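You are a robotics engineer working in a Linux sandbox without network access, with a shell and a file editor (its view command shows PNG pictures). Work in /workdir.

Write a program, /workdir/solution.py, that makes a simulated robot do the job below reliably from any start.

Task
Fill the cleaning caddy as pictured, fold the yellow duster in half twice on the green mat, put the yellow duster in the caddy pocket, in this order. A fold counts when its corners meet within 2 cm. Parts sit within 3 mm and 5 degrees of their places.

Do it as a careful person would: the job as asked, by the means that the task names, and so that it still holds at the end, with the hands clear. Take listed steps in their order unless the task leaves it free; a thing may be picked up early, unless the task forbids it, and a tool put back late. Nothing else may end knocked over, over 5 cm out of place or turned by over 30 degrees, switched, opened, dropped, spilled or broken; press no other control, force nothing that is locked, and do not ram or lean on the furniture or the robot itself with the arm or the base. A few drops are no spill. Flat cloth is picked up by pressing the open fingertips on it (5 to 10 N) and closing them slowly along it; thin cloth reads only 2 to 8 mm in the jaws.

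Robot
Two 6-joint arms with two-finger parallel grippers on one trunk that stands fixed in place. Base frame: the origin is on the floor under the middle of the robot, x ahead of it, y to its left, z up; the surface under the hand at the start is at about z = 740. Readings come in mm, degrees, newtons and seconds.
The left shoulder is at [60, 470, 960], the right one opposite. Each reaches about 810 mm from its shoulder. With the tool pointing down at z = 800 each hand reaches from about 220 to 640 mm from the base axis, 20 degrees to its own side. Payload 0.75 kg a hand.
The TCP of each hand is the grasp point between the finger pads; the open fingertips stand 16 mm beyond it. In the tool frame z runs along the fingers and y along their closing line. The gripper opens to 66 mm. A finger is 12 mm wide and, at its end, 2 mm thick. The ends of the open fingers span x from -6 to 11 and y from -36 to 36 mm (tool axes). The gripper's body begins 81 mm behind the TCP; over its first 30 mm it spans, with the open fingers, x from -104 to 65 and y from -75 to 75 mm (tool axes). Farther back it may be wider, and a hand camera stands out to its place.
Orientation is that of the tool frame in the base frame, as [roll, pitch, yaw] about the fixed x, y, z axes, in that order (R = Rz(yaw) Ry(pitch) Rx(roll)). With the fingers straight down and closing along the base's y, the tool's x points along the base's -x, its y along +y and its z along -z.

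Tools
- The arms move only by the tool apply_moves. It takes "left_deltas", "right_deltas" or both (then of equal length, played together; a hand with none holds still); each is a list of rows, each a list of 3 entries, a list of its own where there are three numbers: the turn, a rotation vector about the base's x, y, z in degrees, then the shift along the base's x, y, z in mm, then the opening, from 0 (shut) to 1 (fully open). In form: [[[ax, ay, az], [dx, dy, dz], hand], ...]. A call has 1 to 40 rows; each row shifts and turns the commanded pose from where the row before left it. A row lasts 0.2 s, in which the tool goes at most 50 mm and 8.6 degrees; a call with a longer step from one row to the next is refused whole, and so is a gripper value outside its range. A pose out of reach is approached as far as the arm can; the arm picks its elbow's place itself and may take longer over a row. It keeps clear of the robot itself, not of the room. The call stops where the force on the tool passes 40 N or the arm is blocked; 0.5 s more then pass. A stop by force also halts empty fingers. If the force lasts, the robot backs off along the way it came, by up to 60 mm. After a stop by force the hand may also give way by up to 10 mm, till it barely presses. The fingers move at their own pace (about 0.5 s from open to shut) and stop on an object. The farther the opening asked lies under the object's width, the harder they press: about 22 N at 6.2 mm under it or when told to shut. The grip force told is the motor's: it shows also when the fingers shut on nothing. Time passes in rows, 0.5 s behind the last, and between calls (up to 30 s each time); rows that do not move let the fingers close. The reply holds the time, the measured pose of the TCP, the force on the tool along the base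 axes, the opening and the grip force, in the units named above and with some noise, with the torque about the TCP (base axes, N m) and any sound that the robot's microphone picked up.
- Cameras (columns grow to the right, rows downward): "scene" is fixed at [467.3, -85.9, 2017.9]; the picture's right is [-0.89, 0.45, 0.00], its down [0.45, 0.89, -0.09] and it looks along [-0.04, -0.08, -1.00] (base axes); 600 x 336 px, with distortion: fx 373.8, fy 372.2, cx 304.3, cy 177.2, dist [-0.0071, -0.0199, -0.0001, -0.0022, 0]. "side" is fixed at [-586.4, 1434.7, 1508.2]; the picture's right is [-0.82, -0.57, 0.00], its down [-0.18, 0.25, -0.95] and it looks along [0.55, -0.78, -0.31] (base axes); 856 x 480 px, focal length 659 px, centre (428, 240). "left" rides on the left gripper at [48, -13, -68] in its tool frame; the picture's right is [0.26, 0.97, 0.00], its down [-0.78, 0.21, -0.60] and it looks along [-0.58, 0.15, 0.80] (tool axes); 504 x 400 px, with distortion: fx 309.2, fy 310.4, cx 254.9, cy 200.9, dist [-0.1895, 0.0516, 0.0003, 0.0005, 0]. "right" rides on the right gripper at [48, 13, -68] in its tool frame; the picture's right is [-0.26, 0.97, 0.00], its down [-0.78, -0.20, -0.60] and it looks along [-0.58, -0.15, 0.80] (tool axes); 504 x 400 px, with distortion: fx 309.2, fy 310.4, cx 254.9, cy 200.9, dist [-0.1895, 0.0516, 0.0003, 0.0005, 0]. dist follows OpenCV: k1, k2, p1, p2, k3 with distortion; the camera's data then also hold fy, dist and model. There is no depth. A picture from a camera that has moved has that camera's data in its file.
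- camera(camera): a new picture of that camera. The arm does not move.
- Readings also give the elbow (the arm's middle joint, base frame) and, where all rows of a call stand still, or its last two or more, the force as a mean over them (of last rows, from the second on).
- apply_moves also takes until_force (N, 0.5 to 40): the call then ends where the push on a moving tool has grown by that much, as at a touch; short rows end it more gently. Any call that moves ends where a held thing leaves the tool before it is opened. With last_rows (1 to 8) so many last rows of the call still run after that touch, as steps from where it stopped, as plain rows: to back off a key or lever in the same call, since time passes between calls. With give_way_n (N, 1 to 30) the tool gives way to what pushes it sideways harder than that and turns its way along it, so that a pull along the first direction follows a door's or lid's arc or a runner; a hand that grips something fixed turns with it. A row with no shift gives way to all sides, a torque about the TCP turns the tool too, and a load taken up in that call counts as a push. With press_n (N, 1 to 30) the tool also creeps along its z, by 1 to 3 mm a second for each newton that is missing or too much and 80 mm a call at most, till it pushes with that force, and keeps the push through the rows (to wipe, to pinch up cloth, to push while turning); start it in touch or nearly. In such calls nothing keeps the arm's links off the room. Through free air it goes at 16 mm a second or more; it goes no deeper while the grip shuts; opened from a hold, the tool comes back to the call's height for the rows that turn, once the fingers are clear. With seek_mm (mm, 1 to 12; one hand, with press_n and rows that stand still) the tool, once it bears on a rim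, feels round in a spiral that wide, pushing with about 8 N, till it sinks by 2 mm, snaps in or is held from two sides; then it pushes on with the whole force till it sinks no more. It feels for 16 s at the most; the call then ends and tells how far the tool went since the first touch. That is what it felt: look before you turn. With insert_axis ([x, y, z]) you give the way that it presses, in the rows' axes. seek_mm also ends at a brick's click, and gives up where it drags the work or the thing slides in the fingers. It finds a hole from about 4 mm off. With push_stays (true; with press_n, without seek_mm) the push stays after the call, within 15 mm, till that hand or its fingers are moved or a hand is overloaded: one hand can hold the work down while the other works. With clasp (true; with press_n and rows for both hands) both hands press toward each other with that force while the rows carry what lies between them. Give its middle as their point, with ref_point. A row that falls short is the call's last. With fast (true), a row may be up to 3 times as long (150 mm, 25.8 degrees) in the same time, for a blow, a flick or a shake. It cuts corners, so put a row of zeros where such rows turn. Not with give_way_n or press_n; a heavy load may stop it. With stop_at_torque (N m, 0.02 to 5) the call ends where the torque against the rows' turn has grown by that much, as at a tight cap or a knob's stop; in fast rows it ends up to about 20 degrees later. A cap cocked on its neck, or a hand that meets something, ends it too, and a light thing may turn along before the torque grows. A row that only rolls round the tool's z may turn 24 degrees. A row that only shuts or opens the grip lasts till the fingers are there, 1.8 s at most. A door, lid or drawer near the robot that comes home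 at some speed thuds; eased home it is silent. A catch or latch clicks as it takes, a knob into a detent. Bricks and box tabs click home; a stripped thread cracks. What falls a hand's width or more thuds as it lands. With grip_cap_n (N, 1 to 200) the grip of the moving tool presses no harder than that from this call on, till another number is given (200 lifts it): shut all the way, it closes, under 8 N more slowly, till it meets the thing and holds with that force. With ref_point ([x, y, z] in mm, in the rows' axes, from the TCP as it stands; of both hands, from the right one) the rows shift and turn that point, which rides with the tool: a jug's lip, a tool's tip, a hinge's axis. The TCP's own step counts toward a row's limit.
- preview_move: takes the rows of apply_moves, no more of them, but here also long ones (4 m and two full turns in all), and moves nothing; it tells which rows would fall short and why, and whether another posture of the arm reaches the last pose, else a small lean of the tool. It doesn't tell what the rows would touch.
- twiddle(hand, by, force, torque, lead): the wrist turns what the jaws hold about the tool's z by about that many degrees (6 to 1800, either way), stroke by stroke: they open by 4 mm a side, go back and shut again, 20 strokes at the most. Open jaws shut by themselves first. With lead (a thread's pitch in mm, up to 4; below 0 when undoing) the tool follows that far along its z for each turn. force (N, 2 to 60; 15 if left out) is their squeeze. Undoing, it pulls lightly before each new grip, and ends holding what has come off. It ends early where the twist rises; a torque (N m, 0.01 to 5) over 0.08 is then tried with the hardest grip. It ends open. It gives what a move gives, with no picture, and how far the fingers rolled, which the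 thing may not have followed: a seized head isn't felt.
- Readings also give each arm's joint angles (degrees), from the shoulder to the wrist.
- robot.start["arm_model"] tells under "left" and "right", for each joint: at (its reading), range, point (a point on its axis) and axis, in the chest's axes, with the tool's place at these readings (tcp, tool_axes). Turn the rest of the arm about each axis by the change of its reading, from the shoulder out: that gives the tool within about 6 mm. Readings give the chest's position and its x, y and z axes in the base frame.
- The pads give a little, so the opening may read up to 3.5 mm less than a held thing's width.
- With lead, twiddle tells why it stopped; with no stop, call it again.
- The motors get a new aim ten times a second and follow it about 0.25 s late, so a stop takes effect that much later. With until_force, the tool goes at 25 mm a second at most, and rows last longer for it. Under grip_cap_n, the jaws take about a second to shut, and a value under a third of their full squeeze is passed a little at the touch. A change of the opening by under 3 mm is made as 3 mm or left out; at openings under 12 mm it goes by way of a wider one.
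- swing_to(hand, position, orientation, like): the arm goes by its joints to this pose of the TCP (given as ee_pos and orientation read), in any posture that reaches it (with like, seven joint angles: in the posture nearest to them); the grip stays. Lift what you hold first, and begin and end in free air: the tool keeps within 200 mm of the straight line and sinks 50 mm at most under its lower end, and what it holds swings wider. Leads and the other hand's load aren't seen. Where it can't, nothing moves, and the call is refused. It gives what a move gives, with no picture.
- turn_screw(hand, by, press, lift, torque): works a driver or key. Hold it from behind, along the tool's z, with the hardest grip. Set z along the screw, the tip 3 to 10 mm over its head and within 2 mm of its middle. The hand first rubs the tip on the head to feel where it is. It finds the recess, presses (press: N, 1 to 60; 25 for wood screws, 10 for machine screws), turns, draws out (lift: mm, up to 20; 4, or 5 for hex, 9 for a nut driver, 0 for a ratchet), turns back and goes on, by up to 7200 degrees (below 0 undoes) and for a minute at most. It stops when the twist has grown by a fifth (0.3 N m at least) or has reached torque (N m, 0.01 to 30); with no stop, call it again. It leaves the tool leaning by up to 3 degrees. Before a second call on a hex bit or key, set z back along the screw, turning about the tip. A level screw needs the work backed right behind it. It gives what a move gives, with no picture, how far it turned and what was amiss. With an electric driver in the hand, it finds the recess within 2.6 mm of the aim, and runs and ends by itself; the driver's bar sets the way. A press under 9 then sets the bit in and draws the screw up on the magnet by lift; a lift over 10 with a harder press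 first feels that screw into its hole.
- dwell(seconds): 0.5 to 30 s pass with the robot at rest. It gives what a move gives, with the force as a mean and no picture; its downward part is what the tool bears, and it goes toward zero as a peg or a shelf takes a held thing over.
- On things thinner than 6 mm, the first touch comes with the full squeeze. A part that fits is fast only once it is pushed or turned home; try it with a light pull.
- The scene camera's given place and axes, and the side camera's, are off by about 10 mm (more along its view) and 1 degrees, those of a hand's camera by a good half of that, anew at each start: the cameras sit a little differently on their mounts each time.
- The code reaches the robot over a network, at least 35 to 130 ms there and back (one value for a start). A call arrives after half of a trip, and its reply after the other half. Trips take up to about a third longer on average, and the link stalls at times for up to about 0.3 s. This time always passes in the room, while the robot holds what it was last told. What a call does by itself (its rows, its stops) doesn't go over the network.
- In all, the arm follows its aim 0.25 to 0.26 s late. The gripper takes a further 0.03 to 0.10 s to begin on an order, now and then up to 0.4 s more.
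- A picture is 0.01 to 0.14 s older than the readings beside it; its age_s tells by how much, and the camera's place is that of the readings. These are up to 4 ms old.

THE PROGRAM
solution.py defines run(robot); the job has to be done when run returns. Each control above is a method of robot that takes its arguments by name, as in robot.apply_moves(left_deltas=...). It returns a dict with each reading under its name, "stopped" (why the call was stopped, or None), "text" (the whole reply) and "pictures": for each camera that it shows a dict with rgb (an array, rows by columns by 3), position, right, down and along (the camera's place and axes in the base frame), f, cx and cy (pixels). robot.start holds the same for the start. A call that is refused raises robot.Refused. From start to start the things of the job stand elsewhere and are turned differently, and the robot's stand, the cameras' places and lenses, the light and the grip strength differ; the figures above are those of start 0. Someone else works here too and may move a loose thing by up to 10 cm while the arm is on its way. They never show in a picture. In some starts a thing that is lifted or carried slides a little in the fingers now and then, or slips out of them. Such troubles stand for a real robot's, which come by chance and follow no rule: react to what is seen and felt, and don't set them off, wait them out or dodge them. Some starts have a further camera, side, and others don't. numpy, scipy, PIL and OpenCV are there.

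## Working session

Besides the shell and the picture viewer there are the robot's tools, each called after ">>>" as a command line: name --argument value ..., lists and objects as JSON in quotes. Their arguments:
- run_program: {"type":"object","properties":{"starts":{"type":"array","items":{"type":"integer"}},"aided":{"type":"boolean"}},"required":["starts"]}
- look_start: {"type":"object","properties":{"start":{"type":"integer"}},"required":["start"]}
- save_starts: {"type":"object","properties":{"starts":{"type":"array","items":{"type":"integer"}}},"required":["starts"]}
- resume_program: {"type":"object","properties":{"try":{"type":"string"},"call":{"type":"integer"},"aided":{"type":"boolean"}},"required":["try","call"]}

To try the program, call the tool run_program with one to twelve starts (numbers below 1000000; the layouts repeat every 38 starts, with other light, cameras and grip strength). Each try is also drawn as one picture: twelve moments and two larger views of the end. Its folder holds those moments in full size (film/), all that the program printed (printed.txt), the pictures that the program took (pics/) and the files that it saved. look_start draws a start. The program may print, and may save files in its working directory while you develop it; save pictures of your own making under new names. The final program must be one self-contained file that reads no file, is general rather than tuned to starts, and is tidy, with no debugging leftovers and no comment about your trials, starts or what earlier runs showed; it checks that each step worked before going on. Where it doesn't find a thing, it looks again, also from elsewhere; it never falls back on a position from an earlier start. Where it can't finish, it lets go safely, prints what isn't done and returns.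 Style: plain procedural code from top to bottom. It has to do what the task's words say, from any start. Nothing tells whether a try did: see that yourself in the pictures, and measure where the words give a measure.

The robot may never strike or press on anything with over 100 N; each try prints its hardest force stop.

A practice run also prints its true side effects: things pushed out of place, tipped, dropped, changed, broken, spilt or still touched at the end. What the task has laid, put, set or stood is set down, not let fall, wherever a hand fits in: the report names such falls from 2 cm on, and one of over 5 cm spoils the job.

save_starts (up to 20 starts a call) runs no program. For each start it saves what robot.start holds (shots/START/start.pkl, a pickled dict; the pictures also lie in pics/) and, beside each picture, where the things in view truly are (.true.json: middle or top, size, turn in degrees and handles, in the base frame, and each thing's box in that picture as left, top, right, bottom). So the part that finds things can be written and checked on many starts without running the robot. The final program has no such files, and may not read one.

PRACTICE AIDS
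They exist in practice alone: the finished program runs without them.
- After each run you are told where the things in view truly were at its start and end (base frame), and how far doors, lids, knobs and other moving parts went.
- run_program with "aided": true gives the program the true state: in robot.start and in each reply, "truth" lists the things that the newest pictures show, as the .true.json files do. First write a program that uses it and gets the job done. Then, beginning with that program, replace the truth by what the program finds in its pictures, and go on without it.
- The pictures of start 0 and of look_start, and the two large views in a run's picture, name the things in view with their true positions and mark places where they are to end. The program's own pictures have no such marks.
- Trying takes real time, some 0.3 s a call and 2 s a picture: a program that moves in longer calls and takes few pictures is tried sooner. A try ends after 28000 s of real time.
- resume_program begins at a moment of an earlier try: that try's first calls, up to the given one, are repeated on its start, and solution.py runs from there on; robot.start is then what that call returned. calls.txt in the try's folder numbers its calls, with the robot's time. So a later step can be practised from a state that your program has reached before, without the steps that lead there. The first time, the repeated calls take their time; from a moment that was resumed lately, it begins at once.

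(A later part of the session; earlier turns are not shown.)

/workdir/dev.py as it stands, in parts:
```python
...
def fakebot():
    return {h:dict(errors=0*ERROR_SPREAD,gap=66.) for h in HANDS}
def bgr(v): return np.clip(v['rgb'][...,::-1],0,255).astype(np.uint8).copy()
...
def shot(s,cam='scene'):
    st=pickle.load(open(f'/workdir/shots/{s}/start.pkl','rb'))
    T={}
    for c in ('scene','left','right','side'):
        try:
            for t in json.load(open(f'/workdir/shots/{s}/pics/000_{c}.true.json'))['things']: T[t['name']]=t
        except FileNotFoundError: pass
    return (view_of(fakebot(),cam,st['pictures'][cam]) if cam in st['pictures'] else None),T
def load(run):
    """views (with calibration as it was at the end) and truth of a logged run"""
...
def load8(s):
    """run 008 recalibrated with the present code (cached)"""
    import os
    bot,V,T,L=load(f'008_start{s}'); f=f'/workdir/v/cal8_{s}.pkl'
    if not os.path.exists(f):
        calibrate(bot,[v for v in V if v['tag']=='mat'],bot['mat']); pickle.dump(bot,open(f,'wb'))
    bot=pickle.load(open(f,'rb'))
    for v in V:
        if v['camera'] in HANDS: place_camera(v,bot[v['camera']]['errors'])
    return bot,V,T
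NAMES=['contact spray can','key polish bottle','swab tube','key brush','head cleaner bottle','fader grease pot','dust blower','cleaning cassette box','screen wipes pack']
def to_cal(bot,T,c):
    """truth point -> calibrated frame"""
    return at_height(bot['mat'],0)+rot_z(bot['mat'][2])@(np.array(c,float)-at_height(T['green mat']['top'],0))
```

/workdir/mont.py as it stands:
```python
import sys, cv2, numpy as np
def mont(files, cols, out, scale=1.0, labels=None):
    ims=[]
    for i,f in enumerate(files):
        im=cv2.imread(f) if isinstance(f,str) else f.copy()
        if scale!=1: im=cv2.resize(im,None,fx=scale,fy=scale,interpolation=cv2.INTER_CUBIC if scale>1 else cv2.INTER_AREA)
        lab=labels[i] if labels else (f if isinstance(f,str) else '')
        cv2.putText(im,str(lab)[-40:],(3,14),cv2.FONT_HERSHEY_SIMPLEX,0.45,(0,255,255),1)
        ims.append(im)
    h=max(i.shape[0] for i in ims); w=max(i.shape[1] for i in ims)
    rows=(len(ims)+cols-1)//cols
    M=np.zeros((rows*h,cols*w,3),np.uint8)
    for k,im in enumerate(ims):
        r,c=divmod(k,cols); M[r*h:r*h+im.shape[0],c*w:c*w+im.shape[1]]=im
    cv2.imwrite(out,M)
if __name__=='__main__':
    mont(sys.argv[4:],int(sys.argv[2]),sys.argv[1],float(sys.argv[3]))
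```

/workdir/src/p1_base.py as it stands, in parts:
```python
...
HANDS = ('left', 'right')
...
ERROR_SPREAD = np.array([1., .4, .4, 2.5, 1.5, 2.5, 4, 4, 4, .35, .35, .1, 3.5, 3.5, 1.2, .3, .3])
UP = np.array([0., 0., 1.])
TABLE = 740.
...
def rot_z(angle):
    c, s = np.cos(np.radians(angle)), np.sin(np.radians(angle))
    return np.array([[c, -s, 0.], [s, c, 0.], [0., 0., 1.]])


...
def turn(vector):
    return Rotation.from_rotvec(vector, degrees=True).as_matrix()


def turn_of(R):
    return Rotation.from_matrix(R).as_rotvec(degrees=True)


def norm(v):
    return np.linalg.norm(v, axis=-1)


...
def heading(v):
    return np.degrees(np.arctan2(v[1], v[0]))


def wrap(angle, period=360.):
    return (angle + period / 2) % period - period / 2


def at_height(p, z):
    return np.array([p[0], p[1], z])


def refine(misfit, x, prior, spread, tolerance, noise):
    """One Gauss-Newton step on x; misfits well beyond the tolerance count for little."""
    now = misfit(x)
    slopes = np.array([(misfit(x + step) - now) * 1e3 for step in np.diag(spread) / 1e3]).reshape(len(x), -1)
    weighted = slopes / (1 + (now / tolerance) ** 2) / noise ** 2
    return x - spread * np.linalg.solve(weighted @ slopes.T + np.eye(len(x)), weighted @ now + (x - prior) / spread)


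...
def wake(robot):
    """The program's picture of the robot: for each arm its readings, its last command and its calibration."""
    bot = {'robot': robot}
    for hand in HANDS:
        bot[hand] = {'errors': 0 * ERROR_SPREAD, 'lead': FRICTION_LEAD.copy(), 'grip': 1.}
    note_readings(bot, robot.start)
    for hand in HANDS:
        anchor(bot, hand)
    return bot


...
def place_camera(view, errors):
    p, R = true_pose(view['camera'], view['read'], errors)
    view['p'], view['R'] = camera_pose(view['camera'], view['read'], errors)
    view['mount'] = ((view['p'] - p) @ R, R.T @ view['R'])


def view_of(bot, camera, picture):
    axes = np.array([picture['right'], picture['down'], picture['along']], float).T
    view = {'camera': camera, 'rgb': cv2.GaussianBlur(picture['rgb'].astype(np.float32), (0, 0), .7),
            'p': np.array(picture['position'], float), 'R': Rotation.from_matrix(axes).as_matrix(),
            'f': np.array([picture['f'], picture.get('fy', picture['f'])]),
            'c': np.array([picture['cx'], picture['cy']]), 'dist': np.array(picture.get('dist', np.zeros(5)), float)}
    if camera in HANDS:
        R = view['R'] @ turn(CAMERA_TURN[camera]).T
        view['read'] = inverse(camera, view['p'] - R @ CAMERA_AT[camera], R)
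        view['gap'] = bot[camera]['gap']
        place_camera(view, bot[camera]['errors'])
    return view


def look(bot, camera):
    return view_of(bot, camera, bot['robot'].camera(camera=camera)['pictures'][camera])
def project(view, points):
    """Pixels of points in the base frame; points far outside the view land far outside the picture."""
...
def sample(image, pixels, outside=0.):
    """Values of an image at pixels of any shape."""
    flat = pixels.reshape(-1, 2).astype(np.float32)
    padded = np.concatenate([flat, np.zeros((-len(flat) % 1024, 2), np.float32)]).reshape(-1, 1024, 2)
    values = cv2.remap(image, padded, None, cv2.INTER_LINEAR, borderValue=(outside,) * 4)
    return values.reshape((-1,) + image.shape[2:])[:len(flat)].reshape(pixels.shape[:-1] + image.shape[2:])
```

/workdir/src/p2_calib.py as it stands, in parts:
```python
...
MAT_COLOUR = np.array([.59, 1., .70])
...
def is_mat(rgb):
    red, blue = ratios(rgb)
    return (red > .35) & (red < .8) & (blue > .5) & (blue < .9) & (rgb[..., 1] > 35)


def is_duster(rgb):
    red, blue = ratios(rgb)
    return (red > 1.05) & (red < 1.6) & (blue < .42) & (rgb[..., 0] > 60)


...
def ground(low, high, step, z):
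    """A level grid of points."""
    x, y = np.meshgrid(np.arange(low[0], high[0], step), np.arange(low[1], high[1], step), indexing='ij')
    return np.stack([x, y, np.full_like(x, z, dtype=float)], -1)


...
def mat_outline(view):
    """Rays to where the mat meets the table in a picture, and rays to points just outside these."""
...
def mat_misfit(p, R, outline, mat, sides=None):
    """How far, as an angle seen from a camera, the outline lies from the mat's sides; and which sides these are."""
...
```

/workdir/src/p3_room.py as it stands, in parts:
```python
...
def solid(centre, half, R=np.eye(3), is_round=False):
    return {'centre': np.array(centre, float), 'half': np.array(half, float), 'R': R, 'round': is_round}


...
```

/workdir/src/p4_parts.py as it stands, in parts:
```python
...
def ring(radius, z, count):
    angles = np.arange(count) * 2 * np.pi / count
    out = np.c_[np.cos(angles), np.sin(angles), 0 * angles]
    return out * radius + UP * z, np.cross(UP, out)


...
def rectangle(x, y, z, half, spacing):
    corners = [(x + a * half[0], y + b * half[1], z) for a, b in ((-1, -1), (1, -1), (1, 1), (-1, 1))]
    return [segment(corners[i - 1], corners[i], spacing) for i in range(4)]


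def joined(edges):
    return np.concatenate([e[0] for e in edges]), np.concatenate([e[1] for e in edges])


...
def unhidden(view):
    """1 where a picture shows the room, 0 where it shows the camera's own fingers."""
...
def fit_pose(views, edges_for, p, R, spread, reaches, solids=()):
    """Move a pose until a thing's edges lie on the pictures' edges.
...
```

View /workdir/v/a.png

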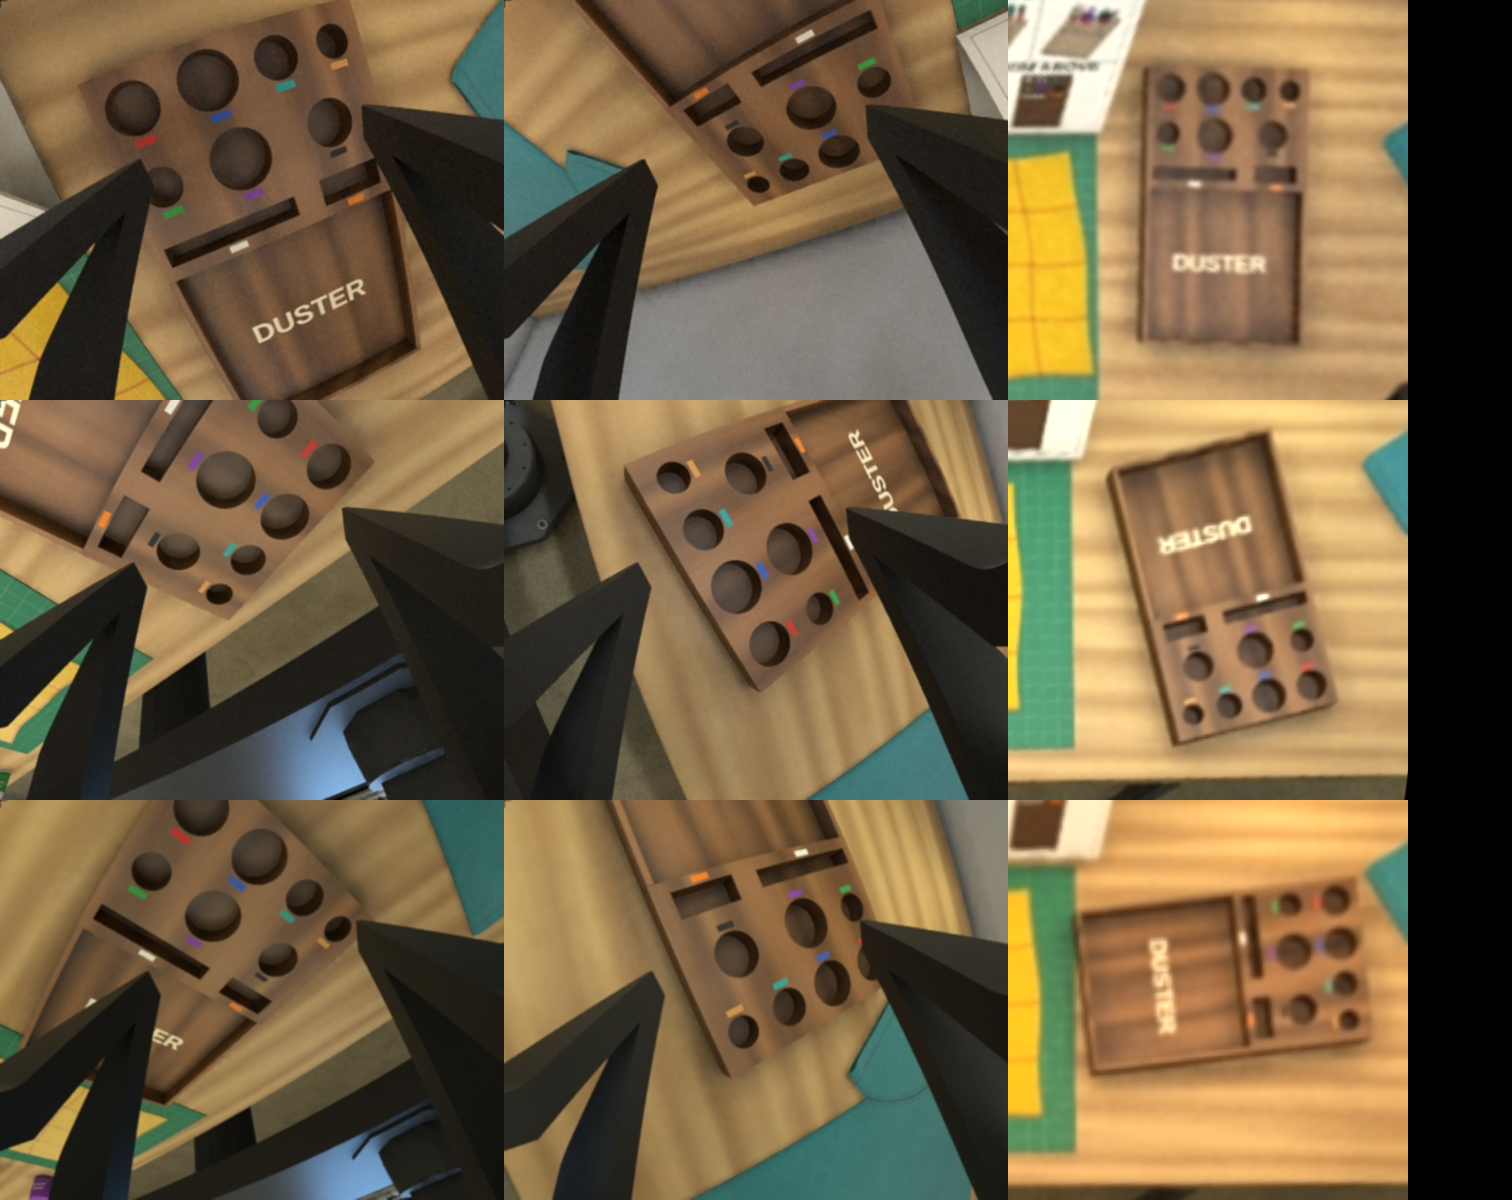

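```bash
cd /workdir; cat > src/p5_caddy.py <<'E'


# ---------------------------------------------------------------- the caddy

# The caddy's frame has its origin in the middle of its top, and y runs from the pocket to the holes.
CADDY_HALF, CADDY_HEIGHT, HOLE_DEPTH, HOLE_PLAY = np.array([100., 173.5]), 26., 20., .75
POCKET, POCKET_HALF = np.array([0., -73.5, -HOLE_DEPTH]), 94.


def hole_half(part):
    return HOLE_PLAY + (np.array(part['size'][:2]) / 2 if 'size' in part else np.full(2, part['profile'][0][1]))


def seat(caddy, name):
    """The pose of a part that stands in its hole."""
    return caddy[0] + caddy[1] @ [*PARTS[name]['place'], -HOLE_DEPTH], caddy[1]


def caddy_solids(caddy):
    p, R = caddy
    return [solid(p + R @ [x, y, -13], [dx, dy, 13], R)
            for x, y, dx, dy in ((0, 97, 100, 76.5), (-97, 0, 3, 173.5), (97, 0, 3, 173.5), (0, -170.5, 100, 3))]


def caddy_edges(eye, filled):
    """The rims of the empty holes, the colour tags, and those sides of the top whose flank an eye doesn't see."""
    edges = [edge for edge in rectangle(0, 0, 0, CADDY_HALF, 8) if np.cross(edge[1][0], UP) @ (eye - edge[0][0]) < 0]
    for name, part in PARTS.items():
        (x, y), half = part['place'], hole_half(part)
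        edges += rectangle(x, y - half[1] - 4.5, 0, (7.1, 2.6), 3.5)
        if name not in filled and 'size' in part:
            edges += rectangle(x, y, 0, half, 5)
        elif name not in filled:
            points, along = ring(half[0], 0, 24)
            edges.append((points + [x, y, 0], along))
    return joined(edges)


def search_caddy(view, filled):
    """The score, up to 1, and the pose of what looks most like the caddy: a dark block with darker holes and a word."""
    grid = ground((100, -950), (1000, 150), 4., TABLE + CADDY_HEIGHT)
    pixels = project(view, grid)
    seen = sample(unhidden(view), pixels)
    light = seen * np.log(sample(view['rgb'], pixels).sum(-1) + 30)
    around = ground((-224, -224), (225, 225), 4., 0)
    best = (0, None)
    for angle in range(0, 360, 4):
        local = (around @ rot_z(angle))[..., :2]
        outside = np.max(np.abs(local) - CADDY_HALF, -1)
        word = np.max(np.abs(local - POCKET[:2]) - [56, 10], -1)
        holes = np.min([np.max(np.abs(local - part['place']) - hole_half(part), -1) if 'size' in part else
                        norm(local - part['place']) - hole_half(part)[0]
                        for name, part in PARTS.items() if name not in filled] + [outside * 0 + 99], 0)
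        contrasts = [((outside > 5) & (outside < 22), (outside > -16) & (outside < 0), .4),
                     (word < 0, (word > 10) & (word < 30), .3), ((holes > 2) & (holes < 8), holes < 0, .3)]
        scores = []
        for bright, dark, full in contrasts[:2 + (len(filled) < 7)]:
            shares = [cv2.filter2D(seen, -1, np.float32(m / m.sum()), borderType=cv2.BORDER_CONSTANT) for m in (bright, dark)]
            sums = [cv2.filter2D(light, -1, np.float32(m / m.sum()), borderType=cv2.BORDER_CONSTANT) for m in (bright, dark)]
            contrast = sums[0] / np.maximum(shares[0], .01) - sums[1] / np.maximum(shares[1], .01)
            scores.append(np.tanh(contrast / full) * np.clip(4 * np.minimum(*shares) - 1, 0, 1))
        score = (np.mean(scores, 0) + np.min(scores, 0)) / 2
        if score.max() > best[0]:
            best = (score.max(), (grid[np.unravel_index(score.argmax(), score.shape)], rot_z(angle)))
    return best


def fit_caddy(views, caddy, filled, solids=(), spread=(10, 10, 1, .2, .2, 3), reaches=(10, 7, 5, 3, 2)):
    return fit_pose(views, lambda eye: caddy_edges(eye, filled), *caddy, np.array(spread, float), reaches, solids)
E
python3 - <<'E'
import re
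s=open('/workdir/src/p2_calib.py').read()
s+='''

def balance_colours(bot, views):
    """Take each camera's colour cast off its pictures, these and all later ones, going by the mat's green."""
    for camera in {view['camera'] for view in views}:
        mine = [view for view in views if view['camera'] == camera]
        green = np.concatenate([view['rgb'][is_mat(view['rgb'])] for view in mine])
        gains = np.float32(MAT_COLOUR / np.median(green / green[:, 1:2], 0))
        bot['gains'][camera] = bot['gains'].get(camera, 1) * gains
        for view in mine:
            view['rgb'] *= gains


def align_scene_camera(bot, view):
    """Correct the scene camera's given pose so that it sees the mat where the hands found it."""
    outline, x, spread = mat_outline(view), np.zeros(6), np.array([10., 10, 15, 1, 1, 1])

    def misfits(x, sides=None):
        return mat_misfit(view['p'] + x[:3], turn(x[3:]) @ view['R'], outline, bot['mat'], sides)

    for tolerance in (20, 10, 5, 3, 2, 1, .7, .5, .5):
        sides = misfits(x)[1]
        x = refine(lambda x: misfits(x, sides)[0] * view['f'][0], x, np.zeros(6), spread, tolerance, .7)
    bot['scene'] = view['p'], view['R'] = view['p'] + x[:3], turn(x[3:]) @ view['R']
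'''
open('/workdir/src/p2_calib.py','w').write(s)
s=open('/workdir/src/p1_base.py').read()
s=s.replace("""    view = {'camera': camera, 'rgb': cv2.GaussianBlur(picture['rgb'].astype(np.float32), (0, 0), .7),
""","""    rgb = cv2.GaussianBlur(picture['rgb'].astype(np.float32), (0, 0), .7) * bot['gains'].get(camera, 1)
    view = {'camera': camera, 'rgb': rgb,
""")
s=s.replace("""        place_camera(view, bot[camera]['errors'])
    return view
""","""        place_camera(view, bot[camera]['errors'])
    elif camera in bot:
        view['p'], view['R'] = bot[camera]
    return view
""")
s=s.replace("bot = {'robot': robot}","bot = {'robot': robot, 'gains': {}}")
open('/workdir/src/p1_base.py','w').write(s)
s=open('/workdir/dev.py').read()
s=s.replace("return {h:dict(errors=0*ERROR_SPREAD,gap=66.) for h in HANDS}","return {'gains':{},**{h:dict(errors=0*ERROR_SPREAD,gap=66.) for h in HANDS}}")
s=s.replace("    bot=pickle.load(open(f,'rb'))\n","    bot=pickle.load(open(f,'rb')); bot['gains']={}\n")
open('/workdir/dev.py','w').write(s)
E
cat > t_cad.py <<'E'
from dev import *
import time
for s in (0,3,12,18,21,26):
    bot,V,T=load8(s); sc=V[0]; balance_colours(bot,[v for v in V if v['tag'] in('mat','scene')]); print(s,bot['gains'])
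    align_scene_camera(bot,sc); k=T['cleaning caddy']; c=to_cal(bot,T,k['centre'])+[0,0,13]; t=time.time()
    score,cad=search_caddy(sc,[]); e=lambda cad:(cad[0]-c,round(wrap(heading(cad[1][:,0])-k['yaw']-bot['mat'][2]),2))
    print(' scene %.2f %.1fs'%(score,time.time()-t),*e(cad)); W=[v for v in V if v['tag']=='caddy']
    f=fit_caddy([sc],cad,[],reaches=(3,2)); print(' scenefit',*e(f),f[2:])
    F=fit_caddy(W,cad,[]); print(' all',*e(F),F[2:],turn_of(F[1]@rot_z(heading(F[1][:,0])).T))
    H=np.array([0,95,0]); D=[]
    for v in W:
        f=fit_caddy([v],cad,[]); D.append(np.r_[f[0]+f[1]@H-F[0]-F[1]@H,f[3]])
    print(' single',np.abs(D).max(0),np.mean(np.abs(D),0),np.min(D,0)[3])
E
python3 t_cad.py
```

```text
0 {'left': array([1.01, 1.  , 0.96], dtype=float32), 'scene': array([0.97, 1.  , 0.92], dtype=float32), 'right': array([1.01, 1.  , 0.97], dtype=float32)}
 scene 0.78 18.5s [-0.39  3.45  0.  ] -0.08
 scenefit [ 1.05  0.82 -0.13] -0.43 (np.int64(425), np.float64(0.851764705882353))
 all [ 0.59  0.   -2.17] 0.26 (np.int64(3774), np.float64(0.8953365129835718)) [ 0.21 -0.2  -0.  ]
 single [0.72 0.54 0.99 0.96] [0.32 0.28 0.57 0.92] 0.8269230769230769
3 {'left': array([0.97, 1.  , 0.98], dtype=float32), 'scene': array([1.05, 1.  , 0.95], dtype=float32), 'right': array([1.04, 1.  , 0.96], dtype=float32)}
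 scene 0.81 18.6s [-4.96  0.    0.  ] 0.94
 scenefit [-0.83  0.2  -0.2 ] 0.85 (np.int64(400), np.float64(0.845))
 all [-0.63  0.38 -0.73] 0.26 (np.int64(3618), np.float64(0.8852957435046988)) [0.01 0.12 0.  ]
 single [0.89 1.21 1.39 0.96] [0.39 0.52 0.81 0.91] 0.8350785340314136
12 {'left': array([1.11, 1.  , 0.92], dtype=float32), 'scene': array([0.98, 1.  , 0.94], dtype=float32), 'right': array([1.11, 1.  , 0.94], dtype=float32)}
 scene 0.68 17.6s [ 4.64 -1.05  0.  ] -1.49
 scenefit [ 2.41 -1.98  0.01] -1.12 (np.int64(425), np.float64(0.8376470588235294))
 all [ 0.25 -0.   -0.14] -0.53 (np.int64(3711), np.float64(0.9000269469145783)) [ 0.   -0.16 -0.  ]
 single [0.59 0.73 0.58 0.97] [0.29 0.27 0.31 0.91] 0.8060941828254847
18 {'left': array([1.07, 1.  , 1.03], dtype=float32), 'scene': array([0.99, 1.  , 1.06], dtype=float32), 'right': array([1.07, 1.  , 1.02], dtype=float32)}
 scene 0.75 17.5s [-7.   -2.37 -1.  ] 0.53
 scenefit [-0.24 -4.4  -1.  ] 0.11 (np.int64(400), np.float64(0.8775))
 all [-0.59 -1.01 -0.52] -0.42 (np.int64(3615), np.float64(0.851728907330567)) [-0.01 -0.16 -0.  ]
 single [0.62 1.19 0.97 0.98] [0.25 0.41 0.45 0.9 ] 0.8341463414634146
21 {'left': array([1.06, 1.  , 0.93], dtype=float32), 'scene': array([1.  , 1.  , 0.95], dtype=float32), 'right': array([1.05, 1.  , 0.95], dtype=float32)}
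 scene 0.78 17.4s [-2.34  4.99  0.  ] -2.25
 scenefit [0.86 0.21 0.02] -0.53 (np.int64(400), np.float64(0.845))
 all [ 0.31 -0.09 -1.09] 0.04 (np.int64(3864), np.float64(0.8975155279503105)) [ 0.08 -0.43 -0.  ]
 single [1.   0.6  1.1  0.97] [0.42 0.26 0.75 0.91] 0.8305882352941176
26 {'left': array([1.08, 1.  , 0.99], dtype=float32), 'scene': array([0.95, 1.  , 1.01], dtype=float32), 'right': array([1.02, 1.  , 1.02], dtype=float32)}
 scene 0.70 17.2s [316.68 444.04  -1.  ] 13.51
 scenefit [315.4  443.98  -1.  ] 12.64 (np.int64(303), np.float64(0.36633663366336633))
 all [326.94 450.96  -1.17] 13.52 (np.int64(600), np.float64(0.26666666666666666)) [-0.04 -0.01 -0.  ]
 single [10.24  7.05  0.41  0.32] [7.63 6.07 0.27 0.09] 0.0
```

```bash
cd /workdir; python3 - <<'E'
s=open('src/p5_caddy.py').read()
a=s.index('def search_caddy'); b=s.index('def fit_caddy')
s=s[:a]+'''def search_caddy(view, filled):
    """The score, up to 1, and the pose of what looks most like the caddy: dark wood with darker holes and a word."""
    grid = ground((100, -950), (1000, 250), 5., TABLE + CADDY_HEIGHT)
    pixels = project(view, grid)
    seen, rgb = sample(unhidden(view), pixels), sample(view['rgb'], pixels)
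    light = np.log(rgb.sum(-1) + 30)
    nearby = cv2.GaussianBlur(seen * light, (0, 0), 8) / (cv2.GaussianBlur(seen, (0, 0), 8) + 1e-6)
    light = np.where(seen > .9, light, nearby)
    wooden = np.clip(cv2.blur(seen * (rgb[..., 0] > 1.35 * rgb[..., 2]) * ~is_duster(rgb), (40, 40)) * 1.5, 0, 1)
    around = ground((-220, -220), (221, 221), 5., 0)
    best = (0, None)
    for angle in range(0, 360, 5):
        local = (around @ rot_z(angle))[..., :2]
        outside = np.max(np.abs(local) - CADDY_HALF, -1)
        word = np.max(np.abs(local - POCKET[:2]) - [56, 10], -1)
        contrasts = [((outside > 5) & (outside < 22), (outside > -16) & (outside < 0), .4),
                     (word < 0, (word > 10) & (word < 30), .3)]
        holes = [norm(local - part['place']) - hole_half(part)[0]
                 for name, part in PARTS.items() if name not in filled and 'profile' in part]
        if len(holes) > 2:
            holes = np.min(holes, 0)
            contrasts.append(((holes > 2) & (holes < 8), holes < 0, .3))
        scores = [np.tanh(cv2.filter2D(light, -1, np.float32(bright / bright.sum() - dark / dark.sum())) / full)
                  for bright, dark, full in contrasts]
        score = wooden * (np.mean(scores, 0) + np.min(scores, 0)) / 2
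        if score.max() > best[0]:
            best = (score.max(), (grid[np.unravel_index(score.argmax(), score.shape)], rot_z(angle)))
    return best


'''+s[b:]
open('src/p5_caddy.py','w').write(s)
E
cat > t_cad2.py <<'E'
from dev import *
import time
for s in range(38):
    v,T=shot(s); bot=fakebot(); bot['mat']=np.r_[T['green mat']['top'][:2],0]; balance_colours(bot,[v]); align_scene_camera(bot,v)
    k=T['cleaning caddy']; c=np.array(k['centre'])+[0,0,13]; t=time.time()
    score,cad=search_caddy(v,[]); e=lambda cad:((cad[0]-c)[:2].round(),round(wrap(heading(cad[1][:,0])-k['yaw']),1))
    f=fit_caddy([v],cad,[],reaches=(3,2))
    print(s,'%.2f %.1fs'%(score,time.time()-t),*e(cad),*e(f),'%.2f'%f[3])
E
python3 t_cad2.py
```

```text
0 0.69 3.0s [-1. -1.] 2.0 [1. 1.] -0.2 0.81
1 0.67 3.2s [-4. 52.] -1.0 [-3. 53.] 0.5 0.46
2 0.48 3.1s [-1.  3.] 3.0 [-2.  1.] 1.5 0.48
3 0.50 3.0s [-11.  55.] 2.0 [-11.  53.] 0.8 0.33
4 0.71 3.0s [-1.  1.] -0.0 [ 2. -1.] -0.9 0.82
5 0.67 3.0s [-2.  1.] 4.0 [-2.  0.] 1.1 0.67
6 0.72 3.1s [1. 2.] -0.0 [ 1. -1.] -0.6 0.84
7 0.44 3.1s [-88.  62.] -96.0 [-86.  62.] -94.8 0.36
8 0.70 3.1s [-1.  4.] -2.0 [1. 1.] -1.0 0.85
9 0.73 3.1s [2. 2.] 0.0 [ 1. -1.] 0.7 0.85
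10 0.65 3.1s [ 2. -4.] 1.0 [ 2. -1.] 0.1 0.84
11 0.65 3.1s [ 2. -3.] 3.0 [ 0. -2.] 0.3 0.81
12 0.66 3.3s [ 3. -1.] -3.0 [ 2. -2.] -1.2 0.84
13 0.60 3.3s [-3.  1.] 2.0 [-2. -2.] 0.3 0.79
14 0.46 3.4s [1. 0.] 0.0 [0. 1.] -1.0 0.50
15 0.67 3.8s [-3. -4.] 0.0 [ 1. -1.] 0.1 0.73
16 0.77 4.0s [-3.  5.] 2.0 [-1.  1.] 0.5 0.84
17 0.52 4.1s [-3.  7.] -2.0 [-2.  1.] -1.4 0.50
18 0.51 3.8s [-19. -12.] 8.0 [-12.  -9.] 2.8 0.60
19 0.66 3.2s [-3. -2.] 2.0 [ 1. -0.] -0.6 0.90
20 0.63 3.6s [ 3. -4.] 0.0 [ 0. -1.] 0.1 0.79
21 0.52 3.2s [-1. -8.] 4.0 [ 0. -1.] 0.2 0.84
22 0.64 3.2s [0. 0.] 1.0 [-0.  0.] -0.3 0.83
23 0.74 3.2s [1. 8.] -2.0 [1. 2.] -0.4 0.87
24 0.40 3.4s [ 57. 158.] -83.0 [ 54. 157.] -82.7 0.36
25 0.71 3.2s [3. 1.] 1.0 [ 1. -1.] -0.3 0.80
26 0.58 3.5s [-2.  0.] -1.0 [-1. -2.] -0.1 0.69
27 0.77 3.6s [-5.  5.] 2.0 [-1.  0.] 0.4 0.81
28 0.59 4.0s [ 0. -4.] -2.0 [-0. -1.] 0.0 0.84
29 0.60 3.4s [0. 2.] 2.0 [-1.  2.] -0.7 0.84
30 0.60 3.4s [4. 2.] -2.0 [ 1. -0.] -0.7 0.82
31 0.61 3.7s [-1. -2.] 4.0 [-2. -1.] 1.5 0.54
32 0.64 3.6s [-4.  4.] -1.0 [ 1. -0.] -0.2 0.83
33 0.64 3.4s [ 0. -3.] 0.0 [-2.  2.] 1.6 0.53
34 0.71 3.3s [-1.  0.] -0.0 [ 1. -1.] 0.1 0.81
35 0.41 3.2s [145.  96.] -104.0 [146.  95.] -105.8 0.32
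36 0.63 3.3s [-4.  1.] 3.0 [-3.  0.] 1.4 0.61
37 0.64 3.4s [-2.  1.] 2.0 [0. 1.] 1.7 0.71
```

```bash
cd /workdir; cat > t1.py <<'E'
from dev import *
import collections
R=collections.defaultdict(list); miss=[]
for s in range(38):
    v,T=shot(s); m=np.array(T['green mat']['top'])
    for n,t in T.items():
        if 'centre' in t and 'size' in t:
            c=np.array(t['centre'])-at_height(m,740); R[n].append(np.r_[c,t['size'][:3],t.get('yaw',0)])
    miss+=[(s,n) for n in NAMES if n not in T]
for n,a in R.items():
    a=np.array(a); print('%-26s'%n,len(a),a[:,:3].min(0),a[:,:3].max(0),a[0,3:6])
print(miss)
E
python3 t1.py
```

```text
cleaning caddy             38 [ -72. -433.   13.] [ 133. -292.   14.] [200. 347.  26.]
contact spray can          38 [-179.  204.   52.] [319. 457.  54.] [ 35.  35. 105.]
key polish bottle          38 [-113.  226.   48.] [292. 492.  48.] [40. 40. 96.]
swab tube                  38 [-176.  222.   42.] [275. 443.  42.] [30. 30. 85.]
key brush                  38 [-165.  226.   46.] [298. 467.  46.] [27. 27. 92.]
head cleaner bottle        38 [-180.   94.   35.] [272. 481.  37.] [27. 27. 70.]
fader grease pot           38 [-177.  213.   23.] [261. 495.  23.] [43. 43. 46.]
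dust blower                38 [-170.  241.   54.] [243. 453.  54.] [ 44.  44. 108.]
cleaning cassette box      38 [-163.  271.   33.] [ 68. 401.  33.] [102.  14.  66.]
screen wipes pack          38 [-170.  202.   30.] [288. 423.  31.] [50. 20. 60.]
modular synth              10 [ 30. 890.  32.] [ 30. 890.  32.] [374. 140.  64.]
yellow patch plug          18 [-117.  719.    5.] [-73. 719.   5.] [10. 10. 50.]
caddy leaflet              8 [281.   0. 133.] [285.  19. 133.] [420. 193. 265.]
orange patch plug          1 [-27. 644.   5.] [-27. 644.   5.] [10. 10. 50.]
[]
```

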